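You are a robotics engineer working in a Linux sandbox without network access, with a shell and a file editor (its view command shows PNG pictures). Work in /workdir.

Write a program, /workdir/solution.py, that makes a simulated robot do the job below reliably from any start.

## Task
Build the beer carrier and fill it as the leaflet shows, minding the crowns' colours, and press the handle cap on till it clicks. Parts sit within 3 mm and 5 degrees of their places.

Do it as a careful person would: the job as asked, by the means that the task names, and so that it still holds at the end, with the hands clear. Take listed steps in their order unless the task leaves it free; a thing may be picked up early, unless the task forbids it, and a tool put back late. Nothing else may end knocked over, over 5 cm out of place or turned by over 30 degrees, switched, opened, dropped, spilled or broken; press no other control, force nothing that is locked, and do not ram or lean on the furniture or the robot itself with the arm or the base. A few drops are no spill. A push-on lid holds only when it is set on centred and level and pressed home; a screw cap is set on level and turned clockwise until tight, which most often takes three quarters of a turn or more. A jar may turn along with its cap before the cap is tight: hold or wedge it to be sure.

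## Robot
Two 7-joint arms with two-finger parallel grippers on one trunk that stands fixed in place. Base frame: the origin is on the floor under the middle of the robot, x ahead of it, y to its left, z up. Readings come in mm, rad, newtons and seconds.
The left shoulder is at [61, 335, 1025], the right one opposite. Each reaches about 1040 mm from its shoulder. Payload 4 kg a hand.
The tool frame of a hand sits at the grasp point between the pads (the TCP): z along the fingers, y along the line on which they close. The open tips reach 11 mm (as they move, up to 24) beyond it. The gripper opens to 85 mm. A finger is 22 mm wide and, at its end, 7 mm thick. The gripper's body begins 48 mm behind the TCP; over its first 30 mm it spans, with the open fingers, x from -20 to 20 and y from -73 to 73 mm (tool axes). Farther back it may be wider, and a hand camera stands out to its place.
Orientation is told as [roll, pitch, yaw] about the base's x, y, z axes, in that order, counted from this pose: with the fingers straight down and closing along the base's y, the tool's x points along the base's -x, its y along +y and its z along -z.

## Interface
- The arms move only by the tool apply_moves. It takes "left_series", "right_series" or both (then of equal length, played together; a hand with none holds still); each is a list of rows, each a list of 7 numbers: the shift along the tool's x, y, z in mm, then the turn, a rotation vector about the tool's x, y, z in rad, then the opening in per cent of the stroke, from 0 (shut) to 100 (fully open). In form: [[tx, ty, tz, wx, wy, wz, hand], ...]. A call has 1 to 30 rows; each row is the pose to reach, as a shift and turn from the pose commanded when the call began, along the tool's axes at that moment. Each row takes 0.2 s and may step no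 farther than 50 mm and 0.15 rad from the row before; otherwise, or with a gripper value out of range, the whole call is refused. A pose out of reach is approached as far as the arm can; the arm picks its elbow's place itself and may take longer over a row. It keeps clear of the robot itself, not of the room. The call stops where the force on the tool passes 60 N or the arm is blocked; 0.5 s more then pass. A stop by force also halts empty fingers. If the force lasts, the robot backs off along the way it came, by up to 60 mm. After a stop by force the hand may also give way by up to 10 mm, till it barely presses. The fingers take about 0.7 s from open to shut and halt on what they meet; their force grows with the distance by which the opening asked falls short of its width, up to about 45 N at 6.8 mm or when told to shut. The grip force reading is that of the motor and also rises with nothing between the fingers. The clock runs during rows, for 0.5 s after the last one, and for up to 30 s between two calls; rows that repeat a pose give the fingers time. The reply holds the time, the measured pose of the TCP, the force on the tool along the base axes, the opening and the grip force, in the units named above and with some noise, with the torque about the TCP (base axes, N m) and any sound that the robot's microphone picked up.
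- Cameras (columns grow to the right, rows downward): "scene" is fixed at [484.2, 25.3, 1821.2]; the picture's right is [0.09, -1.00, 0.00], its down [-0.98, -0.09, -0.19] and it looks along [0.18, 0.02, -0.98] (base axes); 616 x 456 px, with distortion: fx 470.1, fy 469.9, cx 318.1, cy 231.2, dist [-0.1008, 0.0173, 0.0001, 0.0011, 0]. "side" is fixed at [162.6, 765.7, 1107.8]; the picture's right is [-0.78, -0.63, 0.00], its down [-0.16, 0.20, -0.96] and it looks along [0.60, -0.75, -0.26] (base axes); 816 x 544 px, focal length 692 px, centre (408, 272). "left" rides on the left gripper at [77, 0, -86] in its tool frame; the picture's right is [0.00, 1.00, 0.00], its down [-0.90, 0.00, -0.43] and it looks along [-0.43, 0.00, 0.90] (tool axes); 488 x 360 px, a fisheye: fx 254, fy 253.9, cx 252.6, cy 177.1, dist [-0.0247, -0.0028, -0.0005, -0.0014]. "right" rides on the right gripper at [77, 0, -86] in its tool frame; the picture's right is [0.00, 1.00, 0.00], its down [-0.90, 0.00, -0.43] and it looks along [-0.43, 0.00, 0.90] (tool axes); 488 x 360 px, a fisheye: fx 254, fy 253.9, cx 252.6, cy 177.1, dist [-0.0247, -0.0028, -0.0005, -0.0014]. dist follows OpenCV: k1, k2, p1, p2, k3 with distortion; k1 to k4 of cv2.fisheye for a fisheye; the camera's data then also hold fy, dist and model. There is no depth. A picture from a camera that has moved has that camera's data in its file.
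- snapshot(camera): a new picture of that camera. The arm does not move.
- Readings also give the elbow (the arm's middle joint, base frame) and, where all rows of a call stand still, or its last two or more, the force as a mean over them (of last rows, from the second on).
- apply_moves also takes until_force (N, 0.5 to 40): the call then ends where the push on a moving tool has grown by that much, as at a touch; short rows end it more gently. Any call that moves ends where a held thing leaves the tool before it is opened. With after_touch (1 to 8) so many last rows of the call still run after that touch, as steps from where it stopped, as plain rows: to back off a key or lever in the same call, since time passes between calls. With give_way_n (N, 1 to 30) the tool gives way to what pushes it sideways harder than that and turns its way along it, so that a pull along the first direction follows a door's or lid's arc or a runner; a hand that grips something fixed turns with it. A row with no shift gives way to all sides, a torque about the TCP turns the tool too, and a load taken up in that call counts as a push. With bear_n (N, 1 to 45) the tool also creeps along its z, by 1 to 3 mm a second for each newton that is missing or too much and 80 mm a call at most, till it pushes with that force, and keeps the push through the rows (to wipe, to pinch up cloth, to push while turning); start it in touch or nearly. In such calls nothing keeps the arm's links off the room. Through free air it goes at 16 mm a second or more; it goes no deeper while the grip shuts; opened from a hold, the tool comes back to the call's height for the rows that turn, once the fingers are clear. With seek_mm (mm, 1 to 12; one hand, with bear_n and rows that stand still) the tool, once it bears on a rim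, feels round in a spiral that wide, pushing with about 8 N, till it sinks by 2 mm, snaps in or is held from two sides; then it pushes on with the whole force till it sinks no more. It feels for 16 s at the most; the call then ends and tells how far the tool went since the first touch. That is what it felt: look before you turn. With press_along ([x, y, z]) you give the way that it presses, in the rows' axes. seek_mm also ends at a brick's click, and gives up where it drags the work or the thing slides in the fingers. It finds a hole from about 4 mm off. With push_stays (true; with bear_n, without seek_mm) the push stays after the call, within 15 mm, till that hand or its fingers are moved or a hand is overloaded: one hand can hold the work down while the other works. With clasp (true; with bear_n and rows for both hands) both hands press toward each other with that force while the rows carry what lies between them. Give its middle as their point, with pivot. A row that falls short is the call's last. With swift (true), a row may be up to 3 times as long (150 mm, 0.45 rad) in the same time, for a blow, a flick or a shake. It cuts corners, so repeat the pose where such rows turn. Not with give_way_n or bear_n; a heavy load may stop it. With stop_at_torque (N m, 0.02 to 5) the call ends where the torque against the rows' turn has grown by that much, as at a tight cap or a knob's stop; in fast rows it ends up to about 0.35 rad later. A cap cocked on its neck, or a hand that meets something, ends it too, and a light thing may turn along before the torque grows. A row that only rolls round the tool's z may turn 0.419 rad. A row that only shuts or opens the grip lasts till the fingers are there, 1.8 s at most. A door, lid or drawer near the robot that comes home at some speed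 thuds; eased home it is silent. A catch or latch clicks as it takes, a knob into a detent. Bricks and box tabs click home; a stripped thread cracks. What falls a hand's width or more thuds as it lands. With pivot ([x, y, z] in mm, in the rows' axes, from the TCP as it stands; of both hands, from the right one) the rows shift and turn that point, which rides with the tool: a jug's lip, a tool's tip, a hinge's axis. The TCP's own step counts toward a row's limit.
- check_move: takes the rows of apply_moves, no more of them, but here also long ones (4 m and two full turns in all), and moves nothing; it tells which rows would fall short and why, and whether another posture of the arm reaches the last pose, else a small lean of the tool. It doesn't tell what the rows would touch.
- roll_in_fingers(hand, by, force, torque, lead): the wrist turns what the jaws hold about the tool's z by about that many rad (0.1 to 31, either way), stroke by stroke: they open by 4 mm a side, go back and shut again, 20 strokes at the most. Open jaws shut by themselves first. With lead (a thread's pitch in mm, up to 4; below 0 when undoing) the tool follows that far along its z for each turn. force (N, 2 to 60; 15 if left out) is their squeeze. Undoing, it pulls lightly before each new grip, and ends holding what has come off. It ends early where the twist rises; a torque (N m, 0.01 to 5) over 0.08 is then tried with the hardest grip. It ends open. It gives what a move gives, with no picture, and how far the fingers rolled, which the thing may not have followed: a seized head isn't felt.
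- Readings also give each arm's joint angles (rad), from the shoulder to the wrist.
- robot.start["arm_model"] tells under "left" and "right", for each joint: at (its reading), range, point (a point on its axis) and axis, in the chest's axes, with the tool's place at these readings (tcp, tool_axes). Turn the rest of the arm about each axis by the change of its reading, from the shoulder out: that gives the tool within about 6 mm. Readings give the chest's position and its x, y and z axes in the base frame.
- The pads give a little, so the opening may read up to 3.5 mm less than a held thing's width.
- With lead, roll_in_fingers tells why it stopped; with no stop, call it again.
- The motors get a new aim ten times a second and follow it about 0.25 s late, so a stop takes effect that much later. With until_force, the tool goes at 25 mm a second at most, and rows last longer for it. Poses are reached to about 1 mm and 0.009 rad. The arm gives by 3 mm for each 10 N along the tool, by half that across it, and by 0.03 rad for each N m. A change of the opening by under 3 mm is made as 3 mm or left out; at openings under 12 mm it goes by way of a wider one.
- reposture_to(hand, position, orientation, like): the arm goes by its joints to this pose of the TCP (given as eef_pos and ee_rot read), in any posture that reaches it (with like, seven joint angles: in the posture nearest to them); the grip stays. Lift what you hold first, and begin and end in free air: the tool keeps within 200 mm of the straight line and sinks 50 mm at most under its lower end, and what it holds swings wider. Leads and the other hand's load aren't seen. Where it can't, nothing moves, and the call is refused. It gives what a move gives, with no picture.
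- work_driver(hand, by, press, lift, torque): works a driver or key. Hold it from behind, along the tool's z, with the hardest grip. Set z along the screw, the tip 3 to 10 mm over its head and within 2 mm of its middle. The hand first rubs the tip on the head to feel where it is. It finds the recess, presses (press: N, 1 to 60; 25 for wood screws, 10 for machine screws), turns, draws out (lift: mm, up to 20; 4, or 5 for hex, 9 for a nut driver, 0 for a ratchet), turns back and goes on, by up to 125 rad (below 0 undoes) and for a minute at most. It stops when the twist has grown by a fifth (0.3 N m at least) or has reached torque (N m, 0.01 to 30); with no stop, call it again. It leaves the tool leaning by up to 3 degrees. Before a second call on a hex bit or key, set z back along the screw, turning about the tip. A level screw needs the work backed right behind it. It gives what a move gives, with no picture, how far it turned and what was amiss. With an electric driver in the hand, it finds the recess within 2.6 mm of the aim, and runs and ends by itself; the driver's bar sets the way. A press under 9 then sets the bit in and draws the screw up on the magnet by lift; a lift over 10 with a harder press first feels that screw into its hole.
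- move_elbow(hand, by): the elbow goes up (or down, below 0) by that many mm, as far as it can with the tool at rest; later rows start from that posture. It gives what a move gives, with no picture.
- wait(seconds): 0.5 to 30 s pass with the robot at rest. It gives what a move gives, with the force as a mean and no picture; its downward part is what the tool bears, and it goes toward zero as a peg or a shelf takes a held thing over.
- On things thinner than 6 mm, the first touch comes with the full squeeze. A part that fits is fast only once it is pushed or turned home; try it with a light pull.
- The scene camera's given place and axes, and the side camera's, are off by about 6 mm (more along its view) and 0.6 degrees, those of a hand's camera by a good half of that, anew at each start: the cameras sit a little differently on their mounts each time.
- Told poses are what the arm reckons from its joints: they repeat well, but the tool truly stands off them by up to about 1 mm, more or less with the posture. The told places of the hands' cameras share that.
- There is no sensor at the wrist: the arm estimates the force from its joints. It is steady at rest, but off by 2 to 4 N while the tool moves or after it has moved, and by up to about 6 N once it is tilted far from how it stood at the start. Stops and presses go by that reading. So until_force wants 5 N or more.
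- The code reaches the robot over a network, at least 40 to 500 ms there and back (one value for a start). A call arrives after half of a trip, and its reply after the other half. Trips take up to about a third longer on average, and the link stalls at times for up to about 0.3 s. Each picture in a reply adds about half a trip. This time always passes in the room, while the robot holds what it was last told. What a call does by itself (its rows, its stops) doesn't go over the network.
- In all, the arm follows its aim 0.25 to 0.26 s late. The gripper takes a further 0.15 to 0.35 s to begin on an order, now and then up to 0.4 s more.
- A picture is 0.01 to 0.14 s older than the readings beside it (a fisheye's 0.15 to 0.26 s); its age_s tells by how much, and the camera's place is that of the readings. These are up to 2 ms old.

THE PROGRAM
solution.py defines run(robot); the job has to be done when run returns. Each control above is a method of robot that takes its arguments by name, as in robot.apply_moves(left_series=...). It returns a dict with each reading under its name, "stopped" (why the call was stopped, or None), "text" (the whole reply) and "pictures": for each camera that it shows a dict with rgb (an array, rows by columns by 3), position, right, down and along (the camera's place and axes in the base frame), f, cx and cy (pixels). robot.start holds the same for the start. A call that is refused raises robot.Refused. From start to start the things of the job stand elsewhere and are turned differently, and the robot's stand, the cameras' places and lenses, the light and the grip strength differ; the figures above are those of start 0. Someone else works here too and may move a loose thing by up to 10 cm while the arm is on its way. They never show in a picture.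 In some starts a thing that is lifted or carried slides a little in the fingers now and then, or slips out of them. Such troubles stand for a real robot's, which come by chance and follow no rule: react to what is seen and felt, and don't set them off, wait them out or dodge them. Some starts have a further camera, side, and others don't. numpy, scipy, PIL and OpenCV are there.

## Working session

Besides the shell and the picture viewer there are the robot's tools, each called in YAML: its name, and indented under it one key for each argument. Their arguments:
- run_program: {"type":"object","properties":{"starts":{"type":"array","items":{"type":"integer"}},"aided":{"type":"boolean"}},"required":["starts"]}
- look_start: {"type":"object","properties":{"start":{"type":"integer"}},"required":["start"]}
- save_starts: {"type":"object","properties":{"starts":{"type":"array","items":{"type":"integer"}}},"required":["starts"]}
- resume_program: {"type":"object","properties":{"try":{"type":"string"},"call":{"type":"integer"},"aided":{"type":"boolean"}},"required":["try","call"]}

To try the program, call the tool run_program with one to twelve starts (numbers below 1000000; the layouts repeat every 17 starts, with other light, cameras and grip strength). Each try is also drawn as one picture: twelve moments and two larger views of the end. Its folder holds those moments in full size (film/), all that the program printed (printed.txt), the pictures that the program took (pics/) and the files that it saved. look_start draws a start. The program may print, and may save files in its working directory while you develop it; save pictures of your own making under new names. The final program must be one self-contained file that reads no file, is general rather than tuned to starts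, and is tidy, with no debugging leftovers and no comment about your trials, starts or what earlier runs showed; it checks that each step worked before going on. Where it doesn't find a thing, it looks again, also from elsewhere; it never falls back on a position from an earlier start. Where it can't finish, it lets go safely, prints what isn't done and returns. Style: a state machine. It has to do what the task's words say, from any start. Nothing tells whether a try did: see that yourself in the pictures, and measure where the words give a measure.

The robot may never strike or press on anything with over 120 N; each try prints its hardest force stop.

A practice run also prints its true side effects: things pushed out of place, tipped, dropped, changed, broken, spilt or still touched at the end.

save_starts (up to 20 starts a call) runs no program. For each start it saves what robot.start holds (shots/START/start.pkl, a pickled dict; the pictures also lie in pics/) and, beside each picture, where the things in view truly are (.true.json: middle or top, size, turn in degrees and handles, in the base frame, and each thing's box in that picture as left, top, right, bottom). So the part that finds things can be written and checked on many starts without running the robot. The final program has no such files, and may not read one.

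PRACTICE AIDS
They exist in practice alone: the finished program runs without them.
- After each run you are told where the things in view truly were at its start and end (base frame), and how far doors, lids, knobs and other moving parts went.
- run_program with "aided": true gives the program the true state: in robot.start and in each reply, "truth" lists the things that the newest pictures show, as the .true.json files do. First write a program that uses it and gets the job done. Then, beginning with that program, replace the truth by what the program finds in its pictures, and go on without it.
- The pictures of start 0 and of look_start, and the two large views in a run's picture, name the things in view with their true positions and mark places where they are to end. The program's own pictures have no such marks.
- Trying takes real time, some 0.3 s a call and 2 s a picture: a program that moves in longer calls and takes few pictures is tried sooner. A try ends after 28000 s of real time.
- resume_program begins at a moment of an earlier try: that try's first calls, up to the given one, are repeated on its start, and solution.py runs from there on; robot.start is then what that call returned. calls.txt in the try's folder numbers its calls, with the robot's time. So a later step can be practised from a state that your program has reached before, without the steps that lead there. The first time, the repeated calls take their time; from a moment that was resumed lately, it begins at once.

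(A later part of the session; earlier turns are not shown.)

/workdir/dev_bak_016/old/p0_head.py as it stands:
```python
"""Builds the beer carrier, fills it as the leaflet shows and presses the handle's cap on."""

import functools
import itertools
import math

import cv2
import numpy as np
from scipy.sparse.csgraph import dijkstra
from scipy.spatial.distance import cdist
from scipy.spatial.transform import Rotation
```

```bash
cd /workdir/dev; cat p0_head.py p7_scene.py p3_models.py
```

```text
"""Builds the beer carrier, fills it as the leaflet shows and presses the handle's cap on."""

import collections
import contextlib
import copy
import enum
import functools
import itertools
import math

import cv2
import numpy as np
from scipy.sparse.csgraph import dijkstra
from scipy.spatial.distance import cdist
from scipy.spatial.transform import Rotation
# ----------------------------------------------------------------------------
# The scene: where the things are, as the hand cameras tell
# ----------------------------------------------------------------------------

SURE, PLAIN = 0.55, 0.92
REACHES = (3.0, 7.0, 16.0)

# How a part may have come to rest: on one of its sides, or leaning on something.
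RESTING = [np.eye(4), turn("x", 90), turn("x", 180), turn("y", 90)]
LEANING = [turn("x", roll) for roll in (30, 60, 120, 150)] + [
    turn("y", pitch) @ turn("x", roll) for pitch in (-50, -25, 25, 50) for roll in (0, 90)]


class Memory:
    """Where some things and views were at a moment."""

    def __init__(self, things, views=()):
        self.things = [(thing, thing.pose, thing.seat) for thing in things]
        self.views = [(view, view.pose) for view in views]

    def restore(self):
        for thing, place, seat in self.things:
            thing.pose, thing.seat = place, seat
        for view, place in self.views:
            view.pose = place


class Scene:
    """The kit on its rack and mat, and the carrier as it grows on its floor."""

    def __init__(self, rig):
        self.rig = rig
        self.table, self.leaflet = Thing("table", TABLE), Thing("leaflet", LEAFLET, shift(890, 20, TABLE_Z))
        self.floor, self.rack, self.mat = Part(FLOORS), Thing("rack", RACK), Thing("mat", MAT)
        boards = (PANELS, PANELS, RAILS, RAILS, LONG_DIVIDERS, CROSS_DIVIDERS, CROSS_DIVIDERS)
        self.parts = [Part(kind, self.rack, shift(0, y, TRAY_TOP), IN_HOLDER) for kind, y in zip(boards, RACK_ROWS)]
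        self.parts += [Part(PEGS, self.mat, shift(PEG_COLUMN, y, TRAY_TOP), IN_HOLDER) for y in PEG_ROWS]
        self.parts += [Part(BOTTLES, self.mat, shift(x, y, TRAY_TOP), STANDING) for x in (20.5, 108.5) for y in (89.3, -0.8, -91)]
        self.parts += [Part(HANDLES, self.mat, upright((-129, 100.3, 29.5), -90), (2, 1, 1, 0.001, 0.005, 0.005)),
                       Part(CAPS, self.mat, shift(-69, -106, TRAY_TOP), STANDING)]
        self.bases = [self.floor, self.rack, self.mat]
        self.things = self.bases + self.parts
        self.calibrated = False
        rig.things = [self.table, Thing("things not yet seen", Solid([block(550, 1250, -600, 640, 700, 1005)]))]

    @property
    def missing(self):
        return [part for part in self.parts if part.last_seen is not None]

    @property
    def obstacles(self):
        """All that the arms keep clear of; a missing part may stand right under where it was last."""
        ghosts = [Thing(part.name, part.solid, shift(z=TABLE_Z + 8 - part.lowest(part.last_seen)) @ part.last_seen)
                  for part in self.missing]
        return [self.table, self.leaflet] + self.things + ghosts

    def match(self, views, things):
        return agreement(views, things, self.things)[0]

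    def settle(self, views, bases, pinned=False):
        """Fit the bases with their riders to the nearest edges in the views, as the first view's arm reckons."""
        plays = [LEAD_PLAY] + [SECOND_PLAY] * len(views) if self.calibrated else [MOUNT_PLAY] * len(views)
        refine(views, list(dict.fromkeys(thing for base in bases for thing in base.family)), self.things,
               {} if pinned else dict(zip(views, plays)), FINE if self.calibrated else COARSE)
        for base in bases:
            base.seat = base.pose if base.anchor is None else inverse(base.anchor.pose) @ base.pose

    def fit(self, views, bases, reaches, trust=1.0):
        """Fit the first base, line the views up on it, and fit the other bases in them."""
        for view in views:
            view.pose = view.mounted
        self.locate(views, bases[0], reaches, trust)
        for view in views if len(views) > 1 else ():
            self.register(view, views, bases[0])
        for base in bases[1:]:
            self.locate(views, base, reaches, trust, pinned=True)
        self.settle(views, bases)

    def locate(self, views, base, reaches, trust=1.0, pinned=False):
        """Fit the base where it is thought to be, or elsewhere if it fits so much better there as to outweigh the doubt."""
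        expected = level(base.pose, shift(z=TABLE_Z)) if base in self.bases else base.pose
        hints, base.hints, outset = base.hints, [], Memory([], views)

        def trial(doubt, place):
            outset.restore()
            base.put(place)
            self.settle(views, [base], pinned)
            return support(views, base.family, self.things) - trust * doubt, Memory(base.family, views)

        trials = [trial(0, expected)]
        if self.match(views, base.family) < PLAIN:
            outset.restore()
            starts = [(expected, reach, min(reach, 13)) for reach in reaches] + [(hint, 4.5, 6) for hint in hints]
            trials += [trial(*guess) for guess in self.guesses(views, base, starts)]
            max(trials, key=lambda each: each[0])[1].restore()

    def guesses(self, views, base, starts):
        """The likeliest poses with their doubts, sought from starts that are given by pose, reach and doubt."""
        lever = np.clip(0.6 * np.linalg.norm(base.solid.half), 30, 140)
        spans = (base.play >= np.repeat((1.0, 0.02), 3)) / np.repeat((1.0, lever), 3)
        found = []
        for start, reach, doubt in starts:
            base.put(start)
            for place in search(views, base, self.things, reach * spans, 2 if reach > 5 else 1):
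                base.put(place)
                found.append((support(views, base.family, self.things) - doubt, doubt, place))
        return [guess[1:] for guess in sorted(found, key=lambda guess: -guess[0])[:3 if base.riders else 6]]

    def register(self, view, views, base):
        """The arms' told poses disagree a little: try shifting a view that does not see the base as the others do."""
        if self.match([view], base.family) < PLAIN:
            outset = Memory(base.family, views)
            trials = [(support(views, base.family, self.things) + 4, outset)]
            for place in search([view], base, self.things, (6, 6, 5, 0, 0, 0), 2):
                outset.restore()
                if np.linalg.norm((place - base.pose)[:3, 3]) > 1.0:
                    view.pose = base.pose @ inverse(place) @ view.pose
                    self.settle(views, [base])
                    trials.append((support(views, base.family, self.things), Memory(base.family, views)))
            max(trials, key=lambda each: each[0])[1].restore()

    def follow(self, views, *bases, trust=1.0):
        """Bring the bases up to date from the views; raises Lost for one that these don't bear out."""
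        before = Memory([thing for base in bases for thing in base.family])
        self.fit(views, bases, REACHES, trust)
        for base in bases:
            if self.match(views, base.family) < SURE:
                before.restore()
                raise Lost(base)

    def confirm(self, view, part, wary):
        """Bring a part up to date, along with its tray; a wary look doubts a tray that fits only fairly."""
        bases = [part.anchor, part] if part.anchor in self.bases else [part]
        before = Memory(bases[0].family)
        part.hints = [part.pose @ shift(x=along) for along in (-40, -32, -24, 24, 32, 40) if part.anchor is self.rack]
        self.fit([view], bases, REACHES)
        share, count = agreement([view], bases[0].family, self.things)
        if wary and len(bases) > 1 and share < 0.8 and count > 200 or self.match([view], [part]) < SURE:
            before.restore()
            raise Lost(bases[0] if wary and share < 0.8 else part)

    def find(self, view, base, stances, corners):
        """Search a rectangle of the table for a thing with its riders; tells whether it is there."""
        before, results = base.pose, []
        base.rest_on(None, before, LOOSE)
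        for place in sweep(view, base, stances, corners, 6, 4):
            base.put(place)
            self.fit([view], [base], (7.0,))
            results.append((self.match([view], base.family), base.pose))
        share, place = max(results, key=lambda result: result[0])
        base.put(place if share > 0.65 else before)
        if share > 0.65:
            self.fit([view], [base], (2.0,))
        return share > 0.65

    def retrieve(self, views, part, corners):
        """Search a rectangle for a part that may lie anyhow, also on other things; tells whether it is there."""
        others = [thing for thing in self.things if thing is not part]
        bare, trials = [unexplained(view, others) for view in views], []
        about_centre = [shift(*part.solid.centre) @ turn(axis, 180) @ shift(*-part.solid.centre) for axis in "xy"]
        for tumbles, least in ((RESTING, 0.8), (LEANING, 0.6)):
            rough = [part.last_seen] + sweep(bare[0], part, self.stances(part.solid, tumbles), corners, 5, 60)
            for place in distinct(part.solid, [polish(bare, part, place) for place in rough], 8):
                for flip in [np.eye(4)] + about_centre:
                    part.set_down(place @ flip, TUMBLED)
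                    refine(views, [part], self.things, {}, COARSE)
                    if -5 < crowding(others + [self.table], placed(part.solid.skin, [part.pose])) < 8:
                        trials.append((support(bare, [part], self.things), self.match(views, [part]), part.pose))
            backing, share, place = max(trials, key=lambda trial: trial[0], default=(0, 0, None))
            if backing > 10 and share > least:
                part.set_down(place, TUMBLED)
                self.settle(views, [part] + self.bases)
                height = part.lowest(part.pose) - TABLE_Z
                part.set_down(shift(z=-height * (height < 3)) @ part.pose)
                part.last_seen = None
                return True
        part.set_down(OUT_OF_SIGHT)
        return False

    @staticmethod
    def stances(solid, tumbles):
        """Poses over the origin at which a tumbled solid may lie, on the table or above it."""
        for tumble in tumbles:
            standing = solid.standing(tumble)
            radius = np.linalg.norm(apply(standing, solid.skin[:, :3])[:, :2], axis=1).max()
            for height, yaw in itertools.product((5, 35, 70, 100), np.linspace(0, 360, math.ceil(0.9 * radius), endpoint=False)):
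                yield upright((0, 0, TABLE_Z + height), yaw) @ standing

    def calibrate(self, views, things):
        """Fit how the cameras sit on the hands along with the things, starting from the views as they lie."""
        refine(views, things, self.things, dict.fromkeys(views, ARM_PLAY), COARSE, [arm.mount for arm in self.rig.arms])

    def adopt(self, views):
        """Fit the cameras' mounts and all things for good, and expect the things as they are seen."""
        self.calibrated = True
        for tray in (self.rack, self.mat):
            self.locate(views, tray, (10.0,), pinned=True)
        self.calibrate(views, self.things)
        for thing in self.things:
            thing.seat = thing.pose if thing.anchor is None else level(inverse(thing.anchor.pose) @ thing.pose, thing.seat)

    def crown_colour(self, views, bottle):
        """Read from the top or the skirt of the crown, in the view where glare pales it least."""
        top = np.c_[np.vstack([circle(8, corners=8), circle(3, corners=4)]), np.full(12, 170.5)]
        skirt = np.c_[circle(14.8, corners=24), np.full(24, 166.0)]
        colours = []
        for view, (points, normals) in itertools.product(views, ((top, UP), (skirt, unit(skirt * (1, 1, 0))))):
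            points, eye = apply(bottle.pose, points), view.pose[:3, 3]
            pixels = view.project(points)
            seen = view.shows(pixels) & ((unit(eye - points) * (normals @ bottle.pose[:3, :3].T)).sum(1) > 0.4)
            seen &= ~np.any([thing.blocks(points, eye) for thing in view.hands + self.things], 0)
            if seen.sum() >= 4:
                colours.append(np.median(view.colours(pixels[None])[0][seen], 0))
        if not colours:
            return None
        red, green, blue = max(colours, key=lambda colour: colour[0] - colour[2])
        if red - blue < 60:
            return "black"
        return "yellow" if green - blue > 0.45 * (red - blue) else "red"


def level(place, like):
    """The pose at the height and slant of another."""
    return upright((*place[:2, 3], like[2, 3]), heading(place @ inverse(like))) @ pose(rotation=like[:3, :3])
# ----------------------------------------------------------------------------
# The kit's parts and the gripper
# ----------------------------------------------------------------------------

TABLE_Z, TABLE_FRONT = 740.0, 505.0
PANEL_Y, RAIL_X, CROSS_Y, BOARD_Z, HANDLE_Z = 101.2, 67.1, 33.1, 40.0, 222.0
TENON_X, PEG_Y, FLOOR_TOP = 36.0, 112.5, 24.0
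TRAY_TOP = 8.7
LOOSE = (20, 20, 0.7, 0.001, 0.001, 0.2)
RACK_ROWS = (119.4, 77.3, 35.3, -3.7, -42.8, -81.8, -120.7)
PEG_ROWS, PEG_COLUMN = (105.3, 53.0, 0.8, -51.5), -68.3


def floor_solid():
    """The floor in the carrier's frame: x away from the robot, y to its left."""
    quarter = [(63, 96.5), (51, 96.5), (51, 128), (49, 132), (23, 132), (21, 128), (21, 96.5)]
    half = [(x, -y) for x, y in reversed(quarter)] + quarter
    holes = [rectangle(x - 6.6, x + 6.6, y - 6.5, y + 6.5) for x in (TENON_X, -TENON_X) for y in (PEG_Y, -PEG_Y)]
    return Solid([Prism(mirrored(half), 15, FLOOR_TOP, holes=holes), block(-50, 50, -85, 85, 0, 15)],
                 crisp=lambda x, y, z: (np.abs(y) < 128) & (z > 14.5))


def panel_solid():
    crown = [(25 * math.cos(a), HANDLE_Z + 25 * math.sin(a)) for a in np.radians(np.linspace(12.5, 90, 8))[:-1]]
    slot = [(RAIL_X + 3.5, 100), (RAIL_X + 3.5, 70), (RAIL_X - 3.5, 70), (RAIL_X - 3.5, 100)]
    half = [(85, 0), (85, 100)] + slot + [(52, 100)] + crown + [(0, HANDLE_Z + 25)]
    holes = [rectangle(x - 15.5, x + 15.5, 14.5, 24.5) for x in (TENON_X, -TENON_X)]
    return Solid([Prism(mirrored(half), -4.5, 4.5, ALONG_Y, holes + [circle(9.5, 0, HANDLE_Z)])])


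def board_solid(length, from_below, from_above, gap_below=7.2):
    border = [(-length / 2, 0)]
    for x in from_below:
        border += [(x - gap_below / 2, 0), (x - gap_below / 2, 30), (x + gap_below / 2, 30), (x + gap_below / 2, 0)]
    border += [(length / 2, 0), (length / 2, 60)]
    for x in reversed(from_above):
        border += [(x + 4.1, 60), (x + 3.6, 30), (x - 3.6, 30), (x - 4.1, 60)]
    return Solid([Prism(border + [(-length / 2, 60)], -3, 3, ALONG_Y)])


def tray_solid(length, holders):
    """A base with pairs of holder strips, each given by middle, length, half gap and height."""
    strips = [block(x - long / 2, x + long / 2, y + side * gap, y + side * (gap + 5.5), 8, 8 + height)
              for x, y, long, gap, height in holders for side in (1, -1)]
    return Solid([block(-length / 2, length / 2, -135, 135, 0, 8)] + strips, 6.0, crisp=lambda x, y, z: (z > 7) & (z < 9) & (
        np.maximum(np.abs(x) / length * 2, np.abs(y) / 135) > 0.99))


def linkage(gap):
    """How far the fingertips have come forward at an opening, and where the outer knuckle is (y, z)."""
    across = 37 - (85.4 - gap) / 2
    ahead = math.sqrt(57.5 ** 2 - across ** 2) - 44
    swing = math.atan2(44 + ahead, across) - math.atan2(44, 37) - 0.117
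    return ahead, np.array([30.6 + 31.7 * math.cos(swing), -83.5 + 31.7 * math.sin(swing)])


@functools.lru_cache(maxsize=None)
def gripper_solid(gap, pad=2.5):
    """What the hand hides from a camera, in tool axes, at an opening and grown by pad."""
    (z, knuckle), y = linkage(gap), gap / 2
    tip = rectangle(y - pad, y + 7.5 + pad, z - 27, z + 11 + pad)
    link = [(y - pad, z - 26 + pad), (y + 14 + pad, z - 23 + pad), (y + 31 + pad, z - 36 + pad),
            (knuckle[0] + 8 + pad, knuckle[1]), (knuckle[0], -92), (4, -92), (6 - pad, -72), (y - pad, z - 37)]
    prisms = [block(-20 - pad, 20 + pad, -38, 38, -100, -63 + pad), block(-60, -30, -25, 25, -128, -78),
              Prism(circle(40, corners=12), -150, -98), Prism(circle(48, corners=12), -350, -150)]
    for side in (1, -1):
        prisms.append(Prism([(side * u, v) for u, v in tip], -11 - pad, 11 + pad, ALONG_X))
        prisms.append(Prism([(side * u, v) for u, v in link], -19.5 - pad, 19.5 + pad, ALONG_X))
    return Solid(prisms)


@functools.lru_cache(maxsize=None)
def gripper_balls(gap):
    """Balls (centre and radius, tool axes) that cover the hand and the wrist at an opening."""
    (z, knuckle), y = linkage(gap), gap / 2
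    finger = [(x, y + 3.7, z + 7.3 - 7.5 * i, 3.9) for x in (-7.5, 0, 7.5) for i in range(5)]
    finger += [(x, y + u, z - v, 6) for x in (-8, 0, 8) for u, v in ((7, 31), (16, 35), (25, 40))]
    for share in (0.25, 0.5, 0.75, 1.0):
        u, v = np.array([y + 25, z - 40]) * (1 - share) + knuckle * share
        finger += [(x, u, v, 7.5) for x in (-12, 0, 12)]
    finger += [(x, y + 7 + (6 - y) * share, z - 33 - (44 + z) * share, 7) for x in (-13, 13) for share in (0.15, 0.4, 0.65)]
    half = finger + [(0, 22, -83, 21), (0, 42, -85, 16), (-46, 11, -92, 16), (-46, 11, -114, 16),
                     (64, 26, -154, 25)]
    middle = [(0, 0, -82, 21), (0, 0, -130, 42), (80, 0, -99, 22), (52, 0, -116, 12), (60, 0, -154, 26)]
    middle += [(0, 0, -165 - 30 * i, 48) for i in range(5)]
    return np.array(half + [(x, -u, v, r) for x, u, v, r in half] + middle, float)


FINGER_HULL = np.array([(0, y, z, 26) for y in (-48, -16, 16, 48) for z in (-50, -25, 0)], float)
FLOOR = floor_solid()
PANEL = panel_solid()
RAIL = board_solid(244, (-PANEL_Y, PANEL_Y), (-CROSS_Y, CROSS_Y), 10.2)
CROSS_DIVIDER = board_solid(164, (-RAIL_X, RAIL_X), (0,))
LONG_DIVIDER = board_solid(191, (-CROSS_Y, CROSS_Y), ())
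PEG = Solid([Prism(mirrored([(6, 0), (6, 19), (11, 19), (11, 47)]), -6, 6, ALONG_Y)], crisp=lambda x, y, z: z > 2)
BOTTLE = Solid([Turned([(0, 0), (27.4, 0), (27.4, 104), (20.3, 122), (12.7, 141), (12.7, 162), (14.5, 162),
                        (14.1, 170), (0, 170)])], 8.0)
HANDLE = Solid([Turned([(0, -22), (11, -22), (15, -18), (15, 0), (9, 0), (9, 225.5), (6.5, 229), (0, 229)], ALONG_X)])
CAP = Solid([Turned([(0, 18), (9.5, 18), (10.2, 0), (15, 0), (15, 18.7), (11.4, 22.3), (0, 22.3)])])
RACK = tray_solid(300, [(0, y, long, gap, 14) for y, long, gap in
                        zip(RACK_ROWS, (126, 126, 135, 135, 115, 100, 100), (4.8, 4.8, 3.3, 3.3, 3.3, 3.3, 3.3))])
MAT = tray_solid(310, [(PEG_COLUMN, y, 26, 6.9, 16) for y in PEG_ROWS])
TABLE = Solid([block(330, 1280, -590, 660, 690, TABLE_Z), block(-200, 1000, -1200, -590, 0, 930)])
LEAFLET = Solid([Prism([(0, 0), (180, 0), (135, 275)], -260, 260, ALONG_Y)])
```

```bash
cd /workdir/dev; cat p5_arms.py
```

```text
# ----------------------------------------------------------------------------
# Arms: kinematics, clearance and moves
# ----------------------------------------------------------------------------

class Trouble(Exception):
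    """A step did not work as it should; it may be tried again."""


class Lost(Trouble):
    """A thing is not where it was."""

    def __init__(self, thing, how="is not where it was"):
        super().__init__(f"the {thing.name} {how}")
        self.thing = thing


class Slipped(Lost):
    """The thing in the hand has left it."""


class NoWay(Trouble):
    """An arm finds no clear way to where it is wanted."""


def euler_rotation(axis, angles):
    return Rotation.from_euler(axis, np.reshape(angles, (-1, 1))).as_matrix()


class Kinematics:
    """The seven-joint arm; every method takes many postures or poses at once."""

    def __init__(self, start, hand):
        model, chest = start["arm_model"][hand], np.array(start["chest position"])
        self.home, self.limits = np.array(model["at"]), np.array(model["range"])
        self.points, self.axes = np.array(model["point"]) + chest, unit(np.array(model["axis"]))
        self.tool = pose(np.array(model["tcp"]) + chest,
                         Rotation.from_matrix(np.array(model["tool_axes"]).T).as_matrix())
        self.cross = np.cross(self.axes[:, None], np.eye(3)).transpose(0, 2, 1)
        tool, points, axes = (a[0] for a in self.forward(np.zeros((1, 7))))
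        self.senses = np.sign(axes[:, 1] + axes[:, 2])
        self.shoulder, self.stretched = points[1], tool[:3, :3]
        self.upper, self.fore, self.hand = np.diff([points[1, 2], points[3, 2], points[5, 2], tool[2, 3]])

    def forward(self, postures):
        """Tool poses, and a point on each joint's axis with that axis."""
        count = len(postures)
        rotation, origin = np.tile(np.eye(3), (count, 1, 1)), np.zeros((count, 3))
        points, axes = np.empty((count, 7, 3)), np.empty((count, 7, 3))
        for i in range(7):
            points[:, i], axes[:, i] = rotation @ self.points[i] + origin, rotation @ self.axes[i]
            angle = (postures[:, i] - self.home[i])[:, None, None]
            k = self.cross[i]
            rotation = rotation @ (np.eye(3) + np.sin(angle) * k + (1 - np.cos(angle)) * (k @ k))
            origin = points[:, i] - rotation @ self.points[i]
        tools = np.tile(np.eye(4), (count, 1, 1))
        tools[:, :3, :3], tools[:, :3, 3] = rotation @ self.tool[:3, :3], rotation @ self.tool[:3, 3] + origin
        return tools, points, axes

    def reach(self, postures, goal, rounds=3):
        """Move the joints as little as it takes to the goal, as the arm itself does; also tells success."""
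        for done in range(rounds + 1):
            tools, points, axes = self.forward(postures)
            turns = Rotation.from_matrix(goal[:3, :3] @ tools[:, :3, :3].transpose(0, 2, 1)).as_rotvec()
            miss = np.c_[(goal[:3, 3] - tools[:, :3, 3]) / 300, turns]
            if done < rounds:
                slopes = np.concatenate([np.cross(axes, tools[:, None, :3, 3] - points) / 300, axes], 2)
                gram = slopes.transpose(0, 2, 1) @ slopes + 2e-4 * np.eye(6)
                postures = postures + (slopes @ np.linalg.solve(gram, miss[..., None]))[..., 0]
        inside = ((postures > self.limits[:, 0] + 0.06) & (postures < self.limits[:, 1] - 0.06)).all(1)
        return postures, inside & (np.linalg.norm(miss, axis=1) < 0.004)

    def spans(self, goal):
        """Whether the wrist lies within the arm's span for this tool pose."""
        return 200 < np.linalg.norm(goal[:3, 3] - self.hand * goal[:3, 2] - self.shoulder) < self.upper + self.fore - 14

    def postures(self, goal):
        """Postures for a tool pose with the elbow on the upper side, the easiest first, and their strain."""
        if not self.spans(goal):
            return np.zeros((0, 7)), np.zeros(0)
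        wrist = goal[:3, 3] - self.hand * goal[:3, 2]
        span = np.linalg.norm(wrist - self.shoulder)
        way = (wrist - self.shoulder) / span
        along = (span ** 2 + self.upper ** 2 - self.fore ** 2) / (2 * span)
        above = unit(UP - way[2] * way)
        swivel = np.radians([0, 15, -15, 30, -30, 45, -45, 65, -65])
        upper = along * way + math.sqrt(self.upper ** 2 - along ** 2) * (
            np.cos(swivel)[:, None] * above + np.sin(swivel)[:, None] * np.cross(way, above))
        q = np.zeros((len(swivel), 7))
        ahead = np.where(upper @ (way * [1, 1, 0]) < 0, -1, 1)
        q[:, 0] = np.arctan2(ahead * upper[:, 1], ahead * upper[:, 0])
        q[:, 1] = ahead * np.arccos(upper[:, 2] / self.upper)
        frame = euler_rotation("z", q[:, 0]) @ euler_rotation("y", q[:, 1])
        fore = np.einsum("nij,ni->nj", frame, (span * way - upper) / self.fore)
        q[:, 2], q[:, 3] = np.arctan2(fore[:, 1], fore[:, 0]), np.arccos(np.clip(fore[:, 2], -1, 1))
        frame = frame @ euler_rotation("z", q[:, 2]) @ euler_rotation("y", q[:, 3])
        rest = frame.transpose(0, 2, 1) @ goal[:3, :3] @ self.stretched.T
        q[:, 4] = np.arctan2(rest[:, 1, 2], rest[:, 0, 2])
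        q[:, 5] = np.arccos(np.clip(rest[:, 2, 2], -1, 1))
        q[:, 6] = np.arctan2(rest[:, 2, 1], -rest[:, 2, 0])
        q = np.vstack([q, q * [1, 1, 1, 1, 1, -1, 1] + [0, 0, 0, 0, np.pi, 0, np.pi]])
        q, reached = self.reach(wrap(q * self.senses, 2 * np.pi), goal)
        room = np.minimum(q - self.limits[:, 0], self.limits[:, 1] - q)
        strain = (np.tile(swivel, 2) ** 2 + 0.08 * q[:, 4] ** 2 + 0.3 * q[:, 2] ** 2
                  + 8 * (np.maximum(0.45 - room, 0) ** 2).sum(1)
                  + 10 * (np.maximum([0.7, 0.4] - np.abs(q[:, [3, 5]]), 0) ** 2).sum(1))
        order = [i for i in np.argsort(strain) if reached[i]]
        return q[order], strain[order]


def between(a, b, share):
    return a @ nudge(offset(a, b) * share)


def stations(poses, step):
    """Poses along the straight ways through the given ones, without the first."""
    found = []
    for a, b in zip(poses, poses[1:]):
        way = offset(a, b)
        turn_step = np.clip(step / 150, 0.02, 0.12)
        count = max(1, math.ceil(np.linalg.norm(way[:3]) / step), math.ceil(np.linalg.norm(way[3:]) / turn_step))
        found += [a @ nudge(way * (i + 1) / count) for i in range(count)]
    return found


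def placed(balls, poses):
    """The balls (rows of centre and radius) at each of the poses."""
    poses = np.asarray(poses)
    centres = balls[:, :3] @ poses[:, :3, :3].transpose(0, 2, 1) + poses[:, None, :3, 3]
    return np.c_[centres.reshape(-1, 3), np.tile(balls[:, 3], len(poses))]


def crowding(things, balls):
    """The least gap between things and balls (rows of centre and radius), told up to 30 mm."""
    return min([thing.clearance(balls) for thing in things] + [30.0])


class Arm:
    """One arm of the rig with its hand, and what that holds."""

    def __init__(self, rig, name, side):
        self.rig, self.name, self.side = rig, name, side
        self.kinematics = Kinematics(rig.reading, name)
        self.opening = min(100.0, self.gap / 0.85)
        self.aim = self.tool
        self.hand = Thing(name + " hand", gripper_solid(round(self.gap)), self.tool)
        self.mount = Mount(View(rig.reading["pictures"][name]), self.tool)
        self.held, self.width = None, 0.0

    @property
    def tool(self):
        axes = Rotation.from_euler("xyz", self.rig.reading[self.name + "_ee_rot"]).as_matrix() @ TOOL_AT_REST
        return pose(self.rig.reading[self.name + "_eef_pos"], axes)

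    @property
    def posture(self):
        return np.array(self.rig.reading[self.name + "_joint angles"], float)

    @property
    def gap(self):
        return self.rig.reading[self.name + "_finger_gap"]

    @property
    def force(self):
        return np.array(self.rig.reading[self.name + "_wrist_force"], float)

    @property
    def other(self):
        return self.rig.left if self is self.rig.right else self.rig.right

    # -- clearance --

    def balls(self, postures, gap=None, tools=None):
        """Balls that cover the hand and the arm in each posture."""
        reckoned, joints, _ = self.kinematics.forward(postures)
        tools = reckoned if tools is None else tools
        balls = [placed(gripper_balls(round(self.gap if gap is None else gap)), tools)]
        shares = np.linspace(0, 1, 9)[:, None, None]
        for a, b in ((5, 3), (3, 1)):
            centres = joints[:, a] * (1 - shares) + joints[:, b] * shares
            radii = np.broadcast_to(np.where(shares == 0, 66.0, 56.0), centres.shape[:2] + (1,))
            balls.append(np.concatenate([centres, radii], 2).reshape(-1, 4))
        return np.vstack(balls)

    def obstacles(self, spare=()):
        carried = self.hand.family
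        return [thing for thing in self.rig.things if thing not in carried and thing not in spare]

    def apart(self, balls, posture):
        """The least gap between the balls and the other arm in a posture, less a margin."""
        theirs = self.other.balls(posture[None])
        theirs = np.vstack([theirs[theirs[:, 3] > 12], placed(FINGER_HULL, self.other.kinematics.forward(posture[None])[0])])
        near = ((balls[:, :3] > theirs[:, :3].min(0) - 160) & (balls[:, :3] < theirs[:, :3].max(0) + 160)).all(1)
        if not near.any():
            return 30.0
        return (cdist(balls[near, :3], theirs[:, :3]) - balls[near, 3:] - theirs[:, 3]).min() - 10

    def clearance(self, postures):
        """The least gap that the arm and its load leave in these postures, even if that slides down a little."""
        balls = self.balls(postures)
        if self.held is not None:
            tools = self.kinematics.forward(postures)[0] @ inverse(self.tool)
            load = placed(self.held.solid.skin, tools @ self.held.pose)
            balls = np.vstack([balls, load, load - (0, 0, 18, 0)])
        return min(crowding(self.obstacles(), balls), self.apart(balls, self.other.posture))

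    def follow(self, posture, tools):
        """The postures that take the tool through the poses by small steps; None if it can't."""
        path = [posture[None]]
        for tool in tools[1:]:
            following, reached = self.kinematics.reach(path[-1], tool, 2)
            if not reached[0] or np.abs(following - path[-1]).max() > 0.3:
                return None
            path.append(following)
        return np.vstack(path)

    def options(self, ways, gap=None, spare=(), margin=2.0, beside=(), near=None):
        """Yield cost, index and first posture of each way (a cost and poses to pass) that is clear, best first.

        The other arm counts only in the postures given as beside."""
        things, near = self.obstacles(spare), self.posture if near is None else near
        hand = gripper_balls(round(self.gap if gap is None else gap))
        ranked, paths = [], {}
        for index, (cost, poses) in enumerate(ways):
            if poses[0][2, 2] < 0.15 and all(self.kinematics.spans(t) for t in poses):
                paths[index] = np.array([poses[0]] + stations(poses, 12.0))
                room = crowding(things, placed(hand, paths[index]))
                if room >= margin:
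                    cost += 1.5 / (room - margin + 1)
                    ranked += [(cost + strain + 0.25 * np.abs(posture - near).max(), index, posture)
                               for posture, strain in zip(*self.kinematics.postures(poses[0]))]
        for cost, index, posture in sorted(ranked, key=lambda entry: entry[0]):
            postures = self.follow(posture, paths[index])
            if postures is not None:
                balls = self.balls(postures, gap, paths[index])
                if crowding(things, balls) >= margin and all(self.apart(balls, other) >= margin for other in beside):
                    yield cost, index, posture

    def route(self, goal, margin=12.0, wide=False):
        """Postures that lead to the goal posture by moves of the joints, or None."""
        ends = [self.posture, goal]
        levels = [min(margin, self.clearance(q[None]) - 1.5) for q in ends]
        if self.passable(*ends, *levels, margin):
            return goal[None]
        vias = itertools.chain(self.detours(*ends), self.scatter(*ends) if wide else ())
        nodes = np.array(ends + [q for q in vias if self.clearance(q[None]) > margin])
        places = self.kinematics.forward(nodes)[0][:, :3, 3]
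        lengths = cdist(nodes, nodes, "chebyshev") + cdist(places, places) / 500 + 0.35
        lengths += (self.held is not None) * np.clip((TABLE_FRONT + 30 - places[:, 0]) / 60, 0, 1.5)
        lengths[0, 1] = np.inf
        checked = set()
        for _ in range(1200 if wide else 300):
            total, before = dijkstra(lengths, indices=0, return_predecessors=True)
            if not np.isfinite(total[1]):
                break
            chain = [1]
            while chain[0] != 0:
                chain.insert(0, before[chain[0]])
            for a, b in sorted(zip(chain, chain[1:]), key=min):
                first, last = (levels[i] if i < 2 else margin for i in (a, b))
                if (a, b) not in checked and not self.passable(nodes[a], nodes[b], first, last, margin):
                    lengths[a, b] = np.inf
                    break
                checked.add((a, b))
            else:
                return nodes[chain[1:]]
        return None

    def scatter(self, first, last):
        """Postures strewn round the way between two others, with the hand slanted much as it is at the ends."""
        chance = np.random.default_rng(0)
        ends = self.kinematics.forward(np.array([first, last]))[0]
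        for share in np.linspace(-0.3, 1.3, 90).clip(0, 1):
            like = first + share * (last - first)
            via = self.kinematics.forward(like[None])[0][0]
            lean = np.cross(via[:3, :3] @ between(*ends, share)[2, :3], UP)
            via[:3, :3] = Rotation.from_rotvec(lean + chance.normal(0, (0.06, 0.06, 0.25))).as_matrix() @ via[:3, :3]
            via[:3, 3] = between(*ends, share)[:3, 3] + chance.uniform((-200, -90, -60), (60, 90, 220)) * chance.uniform(0.3, 1.2)
            postures, strain = self.kinematics.postures(via)
            if len(postures):
                yield postures[(np.abs(postures - like).sum(1) + 0.3 * strain).argmin()]

    def detours(self, first, last):
        """Postures above, behind and between two others."""
        ends = self.kinematics.forward(np.array([first, last]))[0]
        vias = []
        for like, end in zip((first, last), ends):
            vias += [(like, shift(x, 0, z) @ end) for x, z in (
                (0, 50), (0, 115), (-20, 165), (-60, 60), (-60, 190), (-150, 240), (-140, 10), (-130, -140))]
            vias += [(like, end @ shift(z=-70)), (like, shift(z=70) @ end @ shift(z=-120))]
        for share in (0.25, 0.5, 0.75):
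            like = first + share * (last - first)
            middle = self.kinematics.forward(like[None])[0][0]
            middle[:3, 3] = between(*ends, share)[:3, 3]
            if self.held is not None:
                lean = np.cross(middle[:3, :3] @ between(*ends, share)[2, :3], UP)
                middle[:3, :3] = Rotation.from_rotvec(lean).as_matrix() @ middle[:3, :3]
            vias += [(like, shift(x, 0, z) @ middle) for x, z in ((0, 30), (-60, 120), (-150, 200), (-170, 0), (-150, -90))]
        for like, via in vias:
            postures, strain = self.kinematics.postures(via)
            if len(postures):
                yield postures[(np.abs(postures - like).sum(1) + 0.3 * strain).argmin()]

    def passable(self, a, b, first, last, margin):
        """Whether the joints may go straight from a to b; near the ends smaller gaps will do."""
        coarse = self.kinematics.forward(a + np.linspace(0, 1, 9)[:, None] * (b - a))[0]
        places = coarse[:, :3, 3]
        straight = places[0] + np.linspace(0, 1, 9)[:, None] * (places[-1] - places[0])
        if np.linalg.norm(places - straight, axis=1).max() > 150 or places[:, 2].min() < straight[:, 2].min() - 35:
            return False
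        if self.held is not None:
            ups = (coarse @ self.held.seat)[:, :3, :3].transpose(0, 2, 1) @ UP
            swing = np.arccos(np.clip(ups @ ups[[0, -1]].T, -1, 1))
            if swing.sum(1).max() > swing[0, 1] + 0.45:
                return False
        length = np.linalg.norm(np.diff(places, axis=0), axis=1).sum() + 120 * np.abs(b - a).max()
        shares = np.linspace(0, 1, int(length / 14) + 3)
        path = a + shares[:, None] * (b - a)
        zones = np.where(shares * length < 45, 0, np.where((1 - shares) * length < 45, 2, 1))
        return all(self.clearance(path[zones == zone]) >= least
                   for zone, least in ((1, margin), (0, min(first, last)), (2, last)) if (zones == zone).any())

    # -- moves --

    def travel(self, ways, gap=None, spare=(), margin=2.0, thorough=True):
        """Go to the beginning of the best of the ways that is clear; returns its index."""
        options = list(itertools.islice(self.options(ways, gap, spare, margin, [self.other.posture]), 8))
        for wide in (False, True) if thorough else (False,):
            for _, index, posture in options[:4] if wide else options:
                chain = self.route(posture, wide=wide)
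                if chain is not None:
                    goals = list(self.kinematics.forward(chain)[0][:-1]) + [ways[index][1][0]]
                    if all(self.swing(goal, like) for goal, like in zip(goals, chain)):
                        return index
        raise NoWay(f"the {self.name} arm finds no clear way")

    def swing(self, goal, like, halvings=3):
        """Go by the joints to a pose, in smaller parts if the robot refuses the whole; tells whether it went."""
        try:
            self.rig.call("reposture_to", hand=self.name, position=goal[:3, 3].tolist(),
                          orientation=roll_pitch_yaw(goal[:3, :3] @ TOOL_AT_REST), like=like.tolist())
        except self.rig.robot.Refused:
            middle = (self.posture + like) / 2
            return (halvings > 0 and self.swing(self.kinematics.forward(middle[None])[0][0], middle, halvings - 1)
                    and self.swing(goal, like, halvings - 1))
        arrived = np.linalg.norm(self.tool[:3, 3] - goal[:3, 3]) < 4 and not self.rig.reading["stopped"]
        self.aim = goal if arrived else self.tool
        self.check_hold()
        if not arrived:
            self.line(shift(z=25) @ self.aim, step=5, until_force=20)
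            raise Trouble(f"the {self.name} arm was stopped on its way")
        return True

    def rows(self, poses):
        return {self.name + "_series": [offset(self.aim, t).tolist() + [self.opening] for t in poses]}

    def line(self, *goals, step=20.0, **guard):
        """Move straight through the poses, by step mm a row; tells whether the move ran to its end."""
        ahead = stations([self.aim, *goals], step)
        while ahead:
            poses, ahead = ahead[:30], ahead[30:]
            stopped = self.rig.call("apply_moves", **self.rows(poses), **guard)["stopped"]
            self.aim = self.got_to(poses) if stopped else poses[-1]
            self.check_hold()
            if stopped:
                return False
        return True

    def got_to(self, poses):
        """The pose commanded after a stop: on the way, as far along as the tool got."""
        way = np.array([self.aim] + stations([self.aim, *poses], 0.1))
        misses = np.linalg.norm(way[:, :3, 3] - self.tool[:3, 3], axis=1)
        best = (misses + 100 * np.linalg.norm(way[:, :3, :3] - self.tool[:3, :3], axis=(1, 2))).argmin()
        return way[best] if misses[best] < 4 else self.tool

    def open_to(self, gap):
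        if abs(gap - 0.85 * self.opening) > 0.5 or abs(gap - self.gap) > 3:
            self.opening = min(100.0, gap / 0.85)
            self.rig.call("apply_moves", **self.rows([self.aim] * 2))

    def check_hold(self):
        if self.held is not None and self.gap < self.width - 4.0:
            thing, self.held = self.held, None
            raise Slipped(thing, f"slipped out of the {self.name} hand")


class Rig:
    """The robot, its newest readings and the things that are known to be round it."""

    def __init__(self, robot):
        self.robot, self.reading = robot, robot.start
        self.arms = self.left, self.right = Arm(self, "left", 1), Arm(self, "right", -1)
        self.things = []
        self.at_rest, self.snaps = True, 0

    def call(self, control, **arguments):
        self.reading = getattr(self.robot, control)(**arguments)
        self.at_rest = control == "wait"
        self.snaps += any(line.startswith("heard") and ("snap" in line or "click" in line)
                          for line in self.reading["text"].splitlines())
        for arm in self.arms:
            arm.hand.solid = gripper_solid(round(arm.gap))
            arm.hand.move_to(arm.tool)
        return self.reading

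    def together(self, goals):
        """Move both hands a short way at once."""
        rows = {}
        for arm, goal in goals.items():
            rows.update(arm.rows([between(arm.aim, goal, share) for share in (0.5, 1.0, 1.0)]))
        stopped = self.call("apply_moves", **rows)["stopped"]
        for arm, goal in goals.items():
            arm.aim = arm.tool if stopped else goal

    def rest(self):
        if not self.at_rest:
            self.call("wait", seconds=0.5)

    def view(self, arm):
        self.rest()
        picture = self.robot.snapshot(camera=arm.name)["pictures"][arm.name]
        view = View(picture, arm.mount)
        view.hands = [Thing(each.hand.name, each.hand.solid, each.tool) for each in self.arms]
        return view
```

```bash
cd /workdir; cat runs/017_start101/printed.txt; ls runs/017_start101/pics | grep png | tail -60 | tr '\n' ' '; echo; tail -150 runs/017_start101/calls.txt | cut -c1-200 | head -110
```

```text
check: the far side rail is 30.8 mm short of its seat
check: the far side rail is 32.4 mm short of its seat
check: the far side rail is 31.3 mm short of its seat
check: the far side rail is 32.1 mm short of its seat
check: the far side rail is 31.2 mm short of its seat
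check: the far side rail is 33.0 mm short of its seat
lower: the side rail does not go down into its seat
check: the far side rail is 31.9 mm short of its seat
Not done: far side rail, near side rail, right cross divider, left cross divider, long divider, yellow bottle of the far row, black bottle of the far row, red bottle of the far row, red bottle of the near row, black bottle of the near row, yellow bottle of the near row, handle, handle cap
170_left.png 184_left.png 185_right.png 193_left.png 194_right.png 205_left.png 206_right.png 213_right.png 226_right.png 227_left.png 235_right.png 236_left.png 240_right.png 253_right.png 254_left.png 262_right.png 263_left.png 270_left.png 284_left.png 285_right.png 293_left.png 294_right.png 303_left.png 314_left.png 315_right.png 322_left.png 323_right.png 328_left.png 338_left.png 339_right.png 345_left.png 346_right.png 349_left.png 350_right.png 362_left.png 363_right.png 367_left.png 368_right.png 375_left.png 376_right.png 379_left.png 380_right.png 388_left.png 389_right.png 393_left.png 394_right.png 401_left.png 402_right.png 405_left.png 406_right.png 414_left.png 415_right.png 419_left.png 420_right.png 428_left.png 429_right.png 433_left.png 434_right.png 440_left.png 441_right.png 
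248 531.1 s apply_moves
249 532.9 s apply_moves
250 534.8 s apply_moves
251 535.9 s wait
252 536.1 s snapshot
253 536.3 s snapshot
254 545.1 s reposture_to
255 552.5 s reposture_to
256 557.2 s reposture_to
257 558.8 s reposture_to
258 561.3 s reposture_to
259 562.4 s reposture_to
260 563.6 s wait
261 563.7 s snapshot
262 566.7 s apply_moves
263 568.5 s apply_moves
264 571.6 s apply_moves
265 574.5 s reposture_to
266 576.6 s reposture_to
267 578.6 s apply_moves
268 583.9 s reposture_to
269 586.2 s reposture_to
270 587.4 s wait
271 587.5 s snapshot
272 587.7 s snapshot
273 590.1 s apply_moves
274 591.1 s apply_moves
275 594.0 s apply_moves
276 595.8 s apply_moves
277 597.7 s apply_moves
278 598.8 s wait
279 598.9 s snapshot
280 599.1 s snapshot
281 602.1 s apply_moves
282 604.5 s reposture_to
283 607.3 s reposture_to
284 608.4 s wait
285 608.5 s snapshot
286 611.5 s apply_moves
287 613.0 s apply_moves
288 616.6 s apply_moves
289 618.9 s reposture_to
290 623.0 s reposture_to
291 624.9 s apply_moves
292 628.3 s reposture_to
293 629.4 s wait
294 629.6 s snapshot
295 629.8 s snapshot
296 631.4 s apply_moves
297 636.8 s apply_moves
298 638.2 s apply_moves
299 640.1 s apply_moves
300 641.2 s wait
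301 641.4 s snapshot
302 641.6 s snapshot
303 644.7 s reposture_to
304 645.9 s wait
305 646.0 s snapshot
306 646.2 s snapshot
307 651.9 s reposture_to
308 654.3 s apply_moves
309 655.9 s apply_moves
310 659.8 s apply_moves
311 660.8 s reposture_to
312 664.2 s reposture_to
313 667.0 s reposture_to
314 669.9 s reposture_to
315 673.7 s reposture_to
316 674.8 s wait
317 675.0 s snapshot
318 675.2 s snapshot
319 677.8 s apply_moves
320 679.8 s apply_moves
321 680.9 s wait
322 681.1 s snapshot
323 681.3 s snapshot
324 683.9 s apply_moves
325 689.4 s apply_moves
326 690.8 s apply_moves
327 692.6 s apply_moves
328 693.8 s wait
329 693.9 s snapshot
330 694.1 s snapshot
331 697.2 s reposture_to
332 698.4 s wait
333 698.5 s snapshot
334 698.7 s snapshot
335 704.0 s reposture_to
336 706.4 s apply_moves
337 708.1 s apply_moves
338 711.9 s apply_moves
339 712.9 s reposture_to
340 714.3 s reposture_to
341 715.4 s wait
342 715.5 s snapshot
343 715.8 s snapshot
344 718.6 s apply_moves
345 720.4 s apply_moves
346 721.5 s wait
347 721.7 s snapshot
348 721.9 s snapshot
349 724.6 s apply_moves
350 730.0 s apply_moves
351 731.4 s apply_moves
352 733.2 s apply_moves
353 734.4 s wait
354 734.5 s snapshot
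355 734.8 s snapshot
356 738.3 s reposture_to
357 739.4 s wait
```

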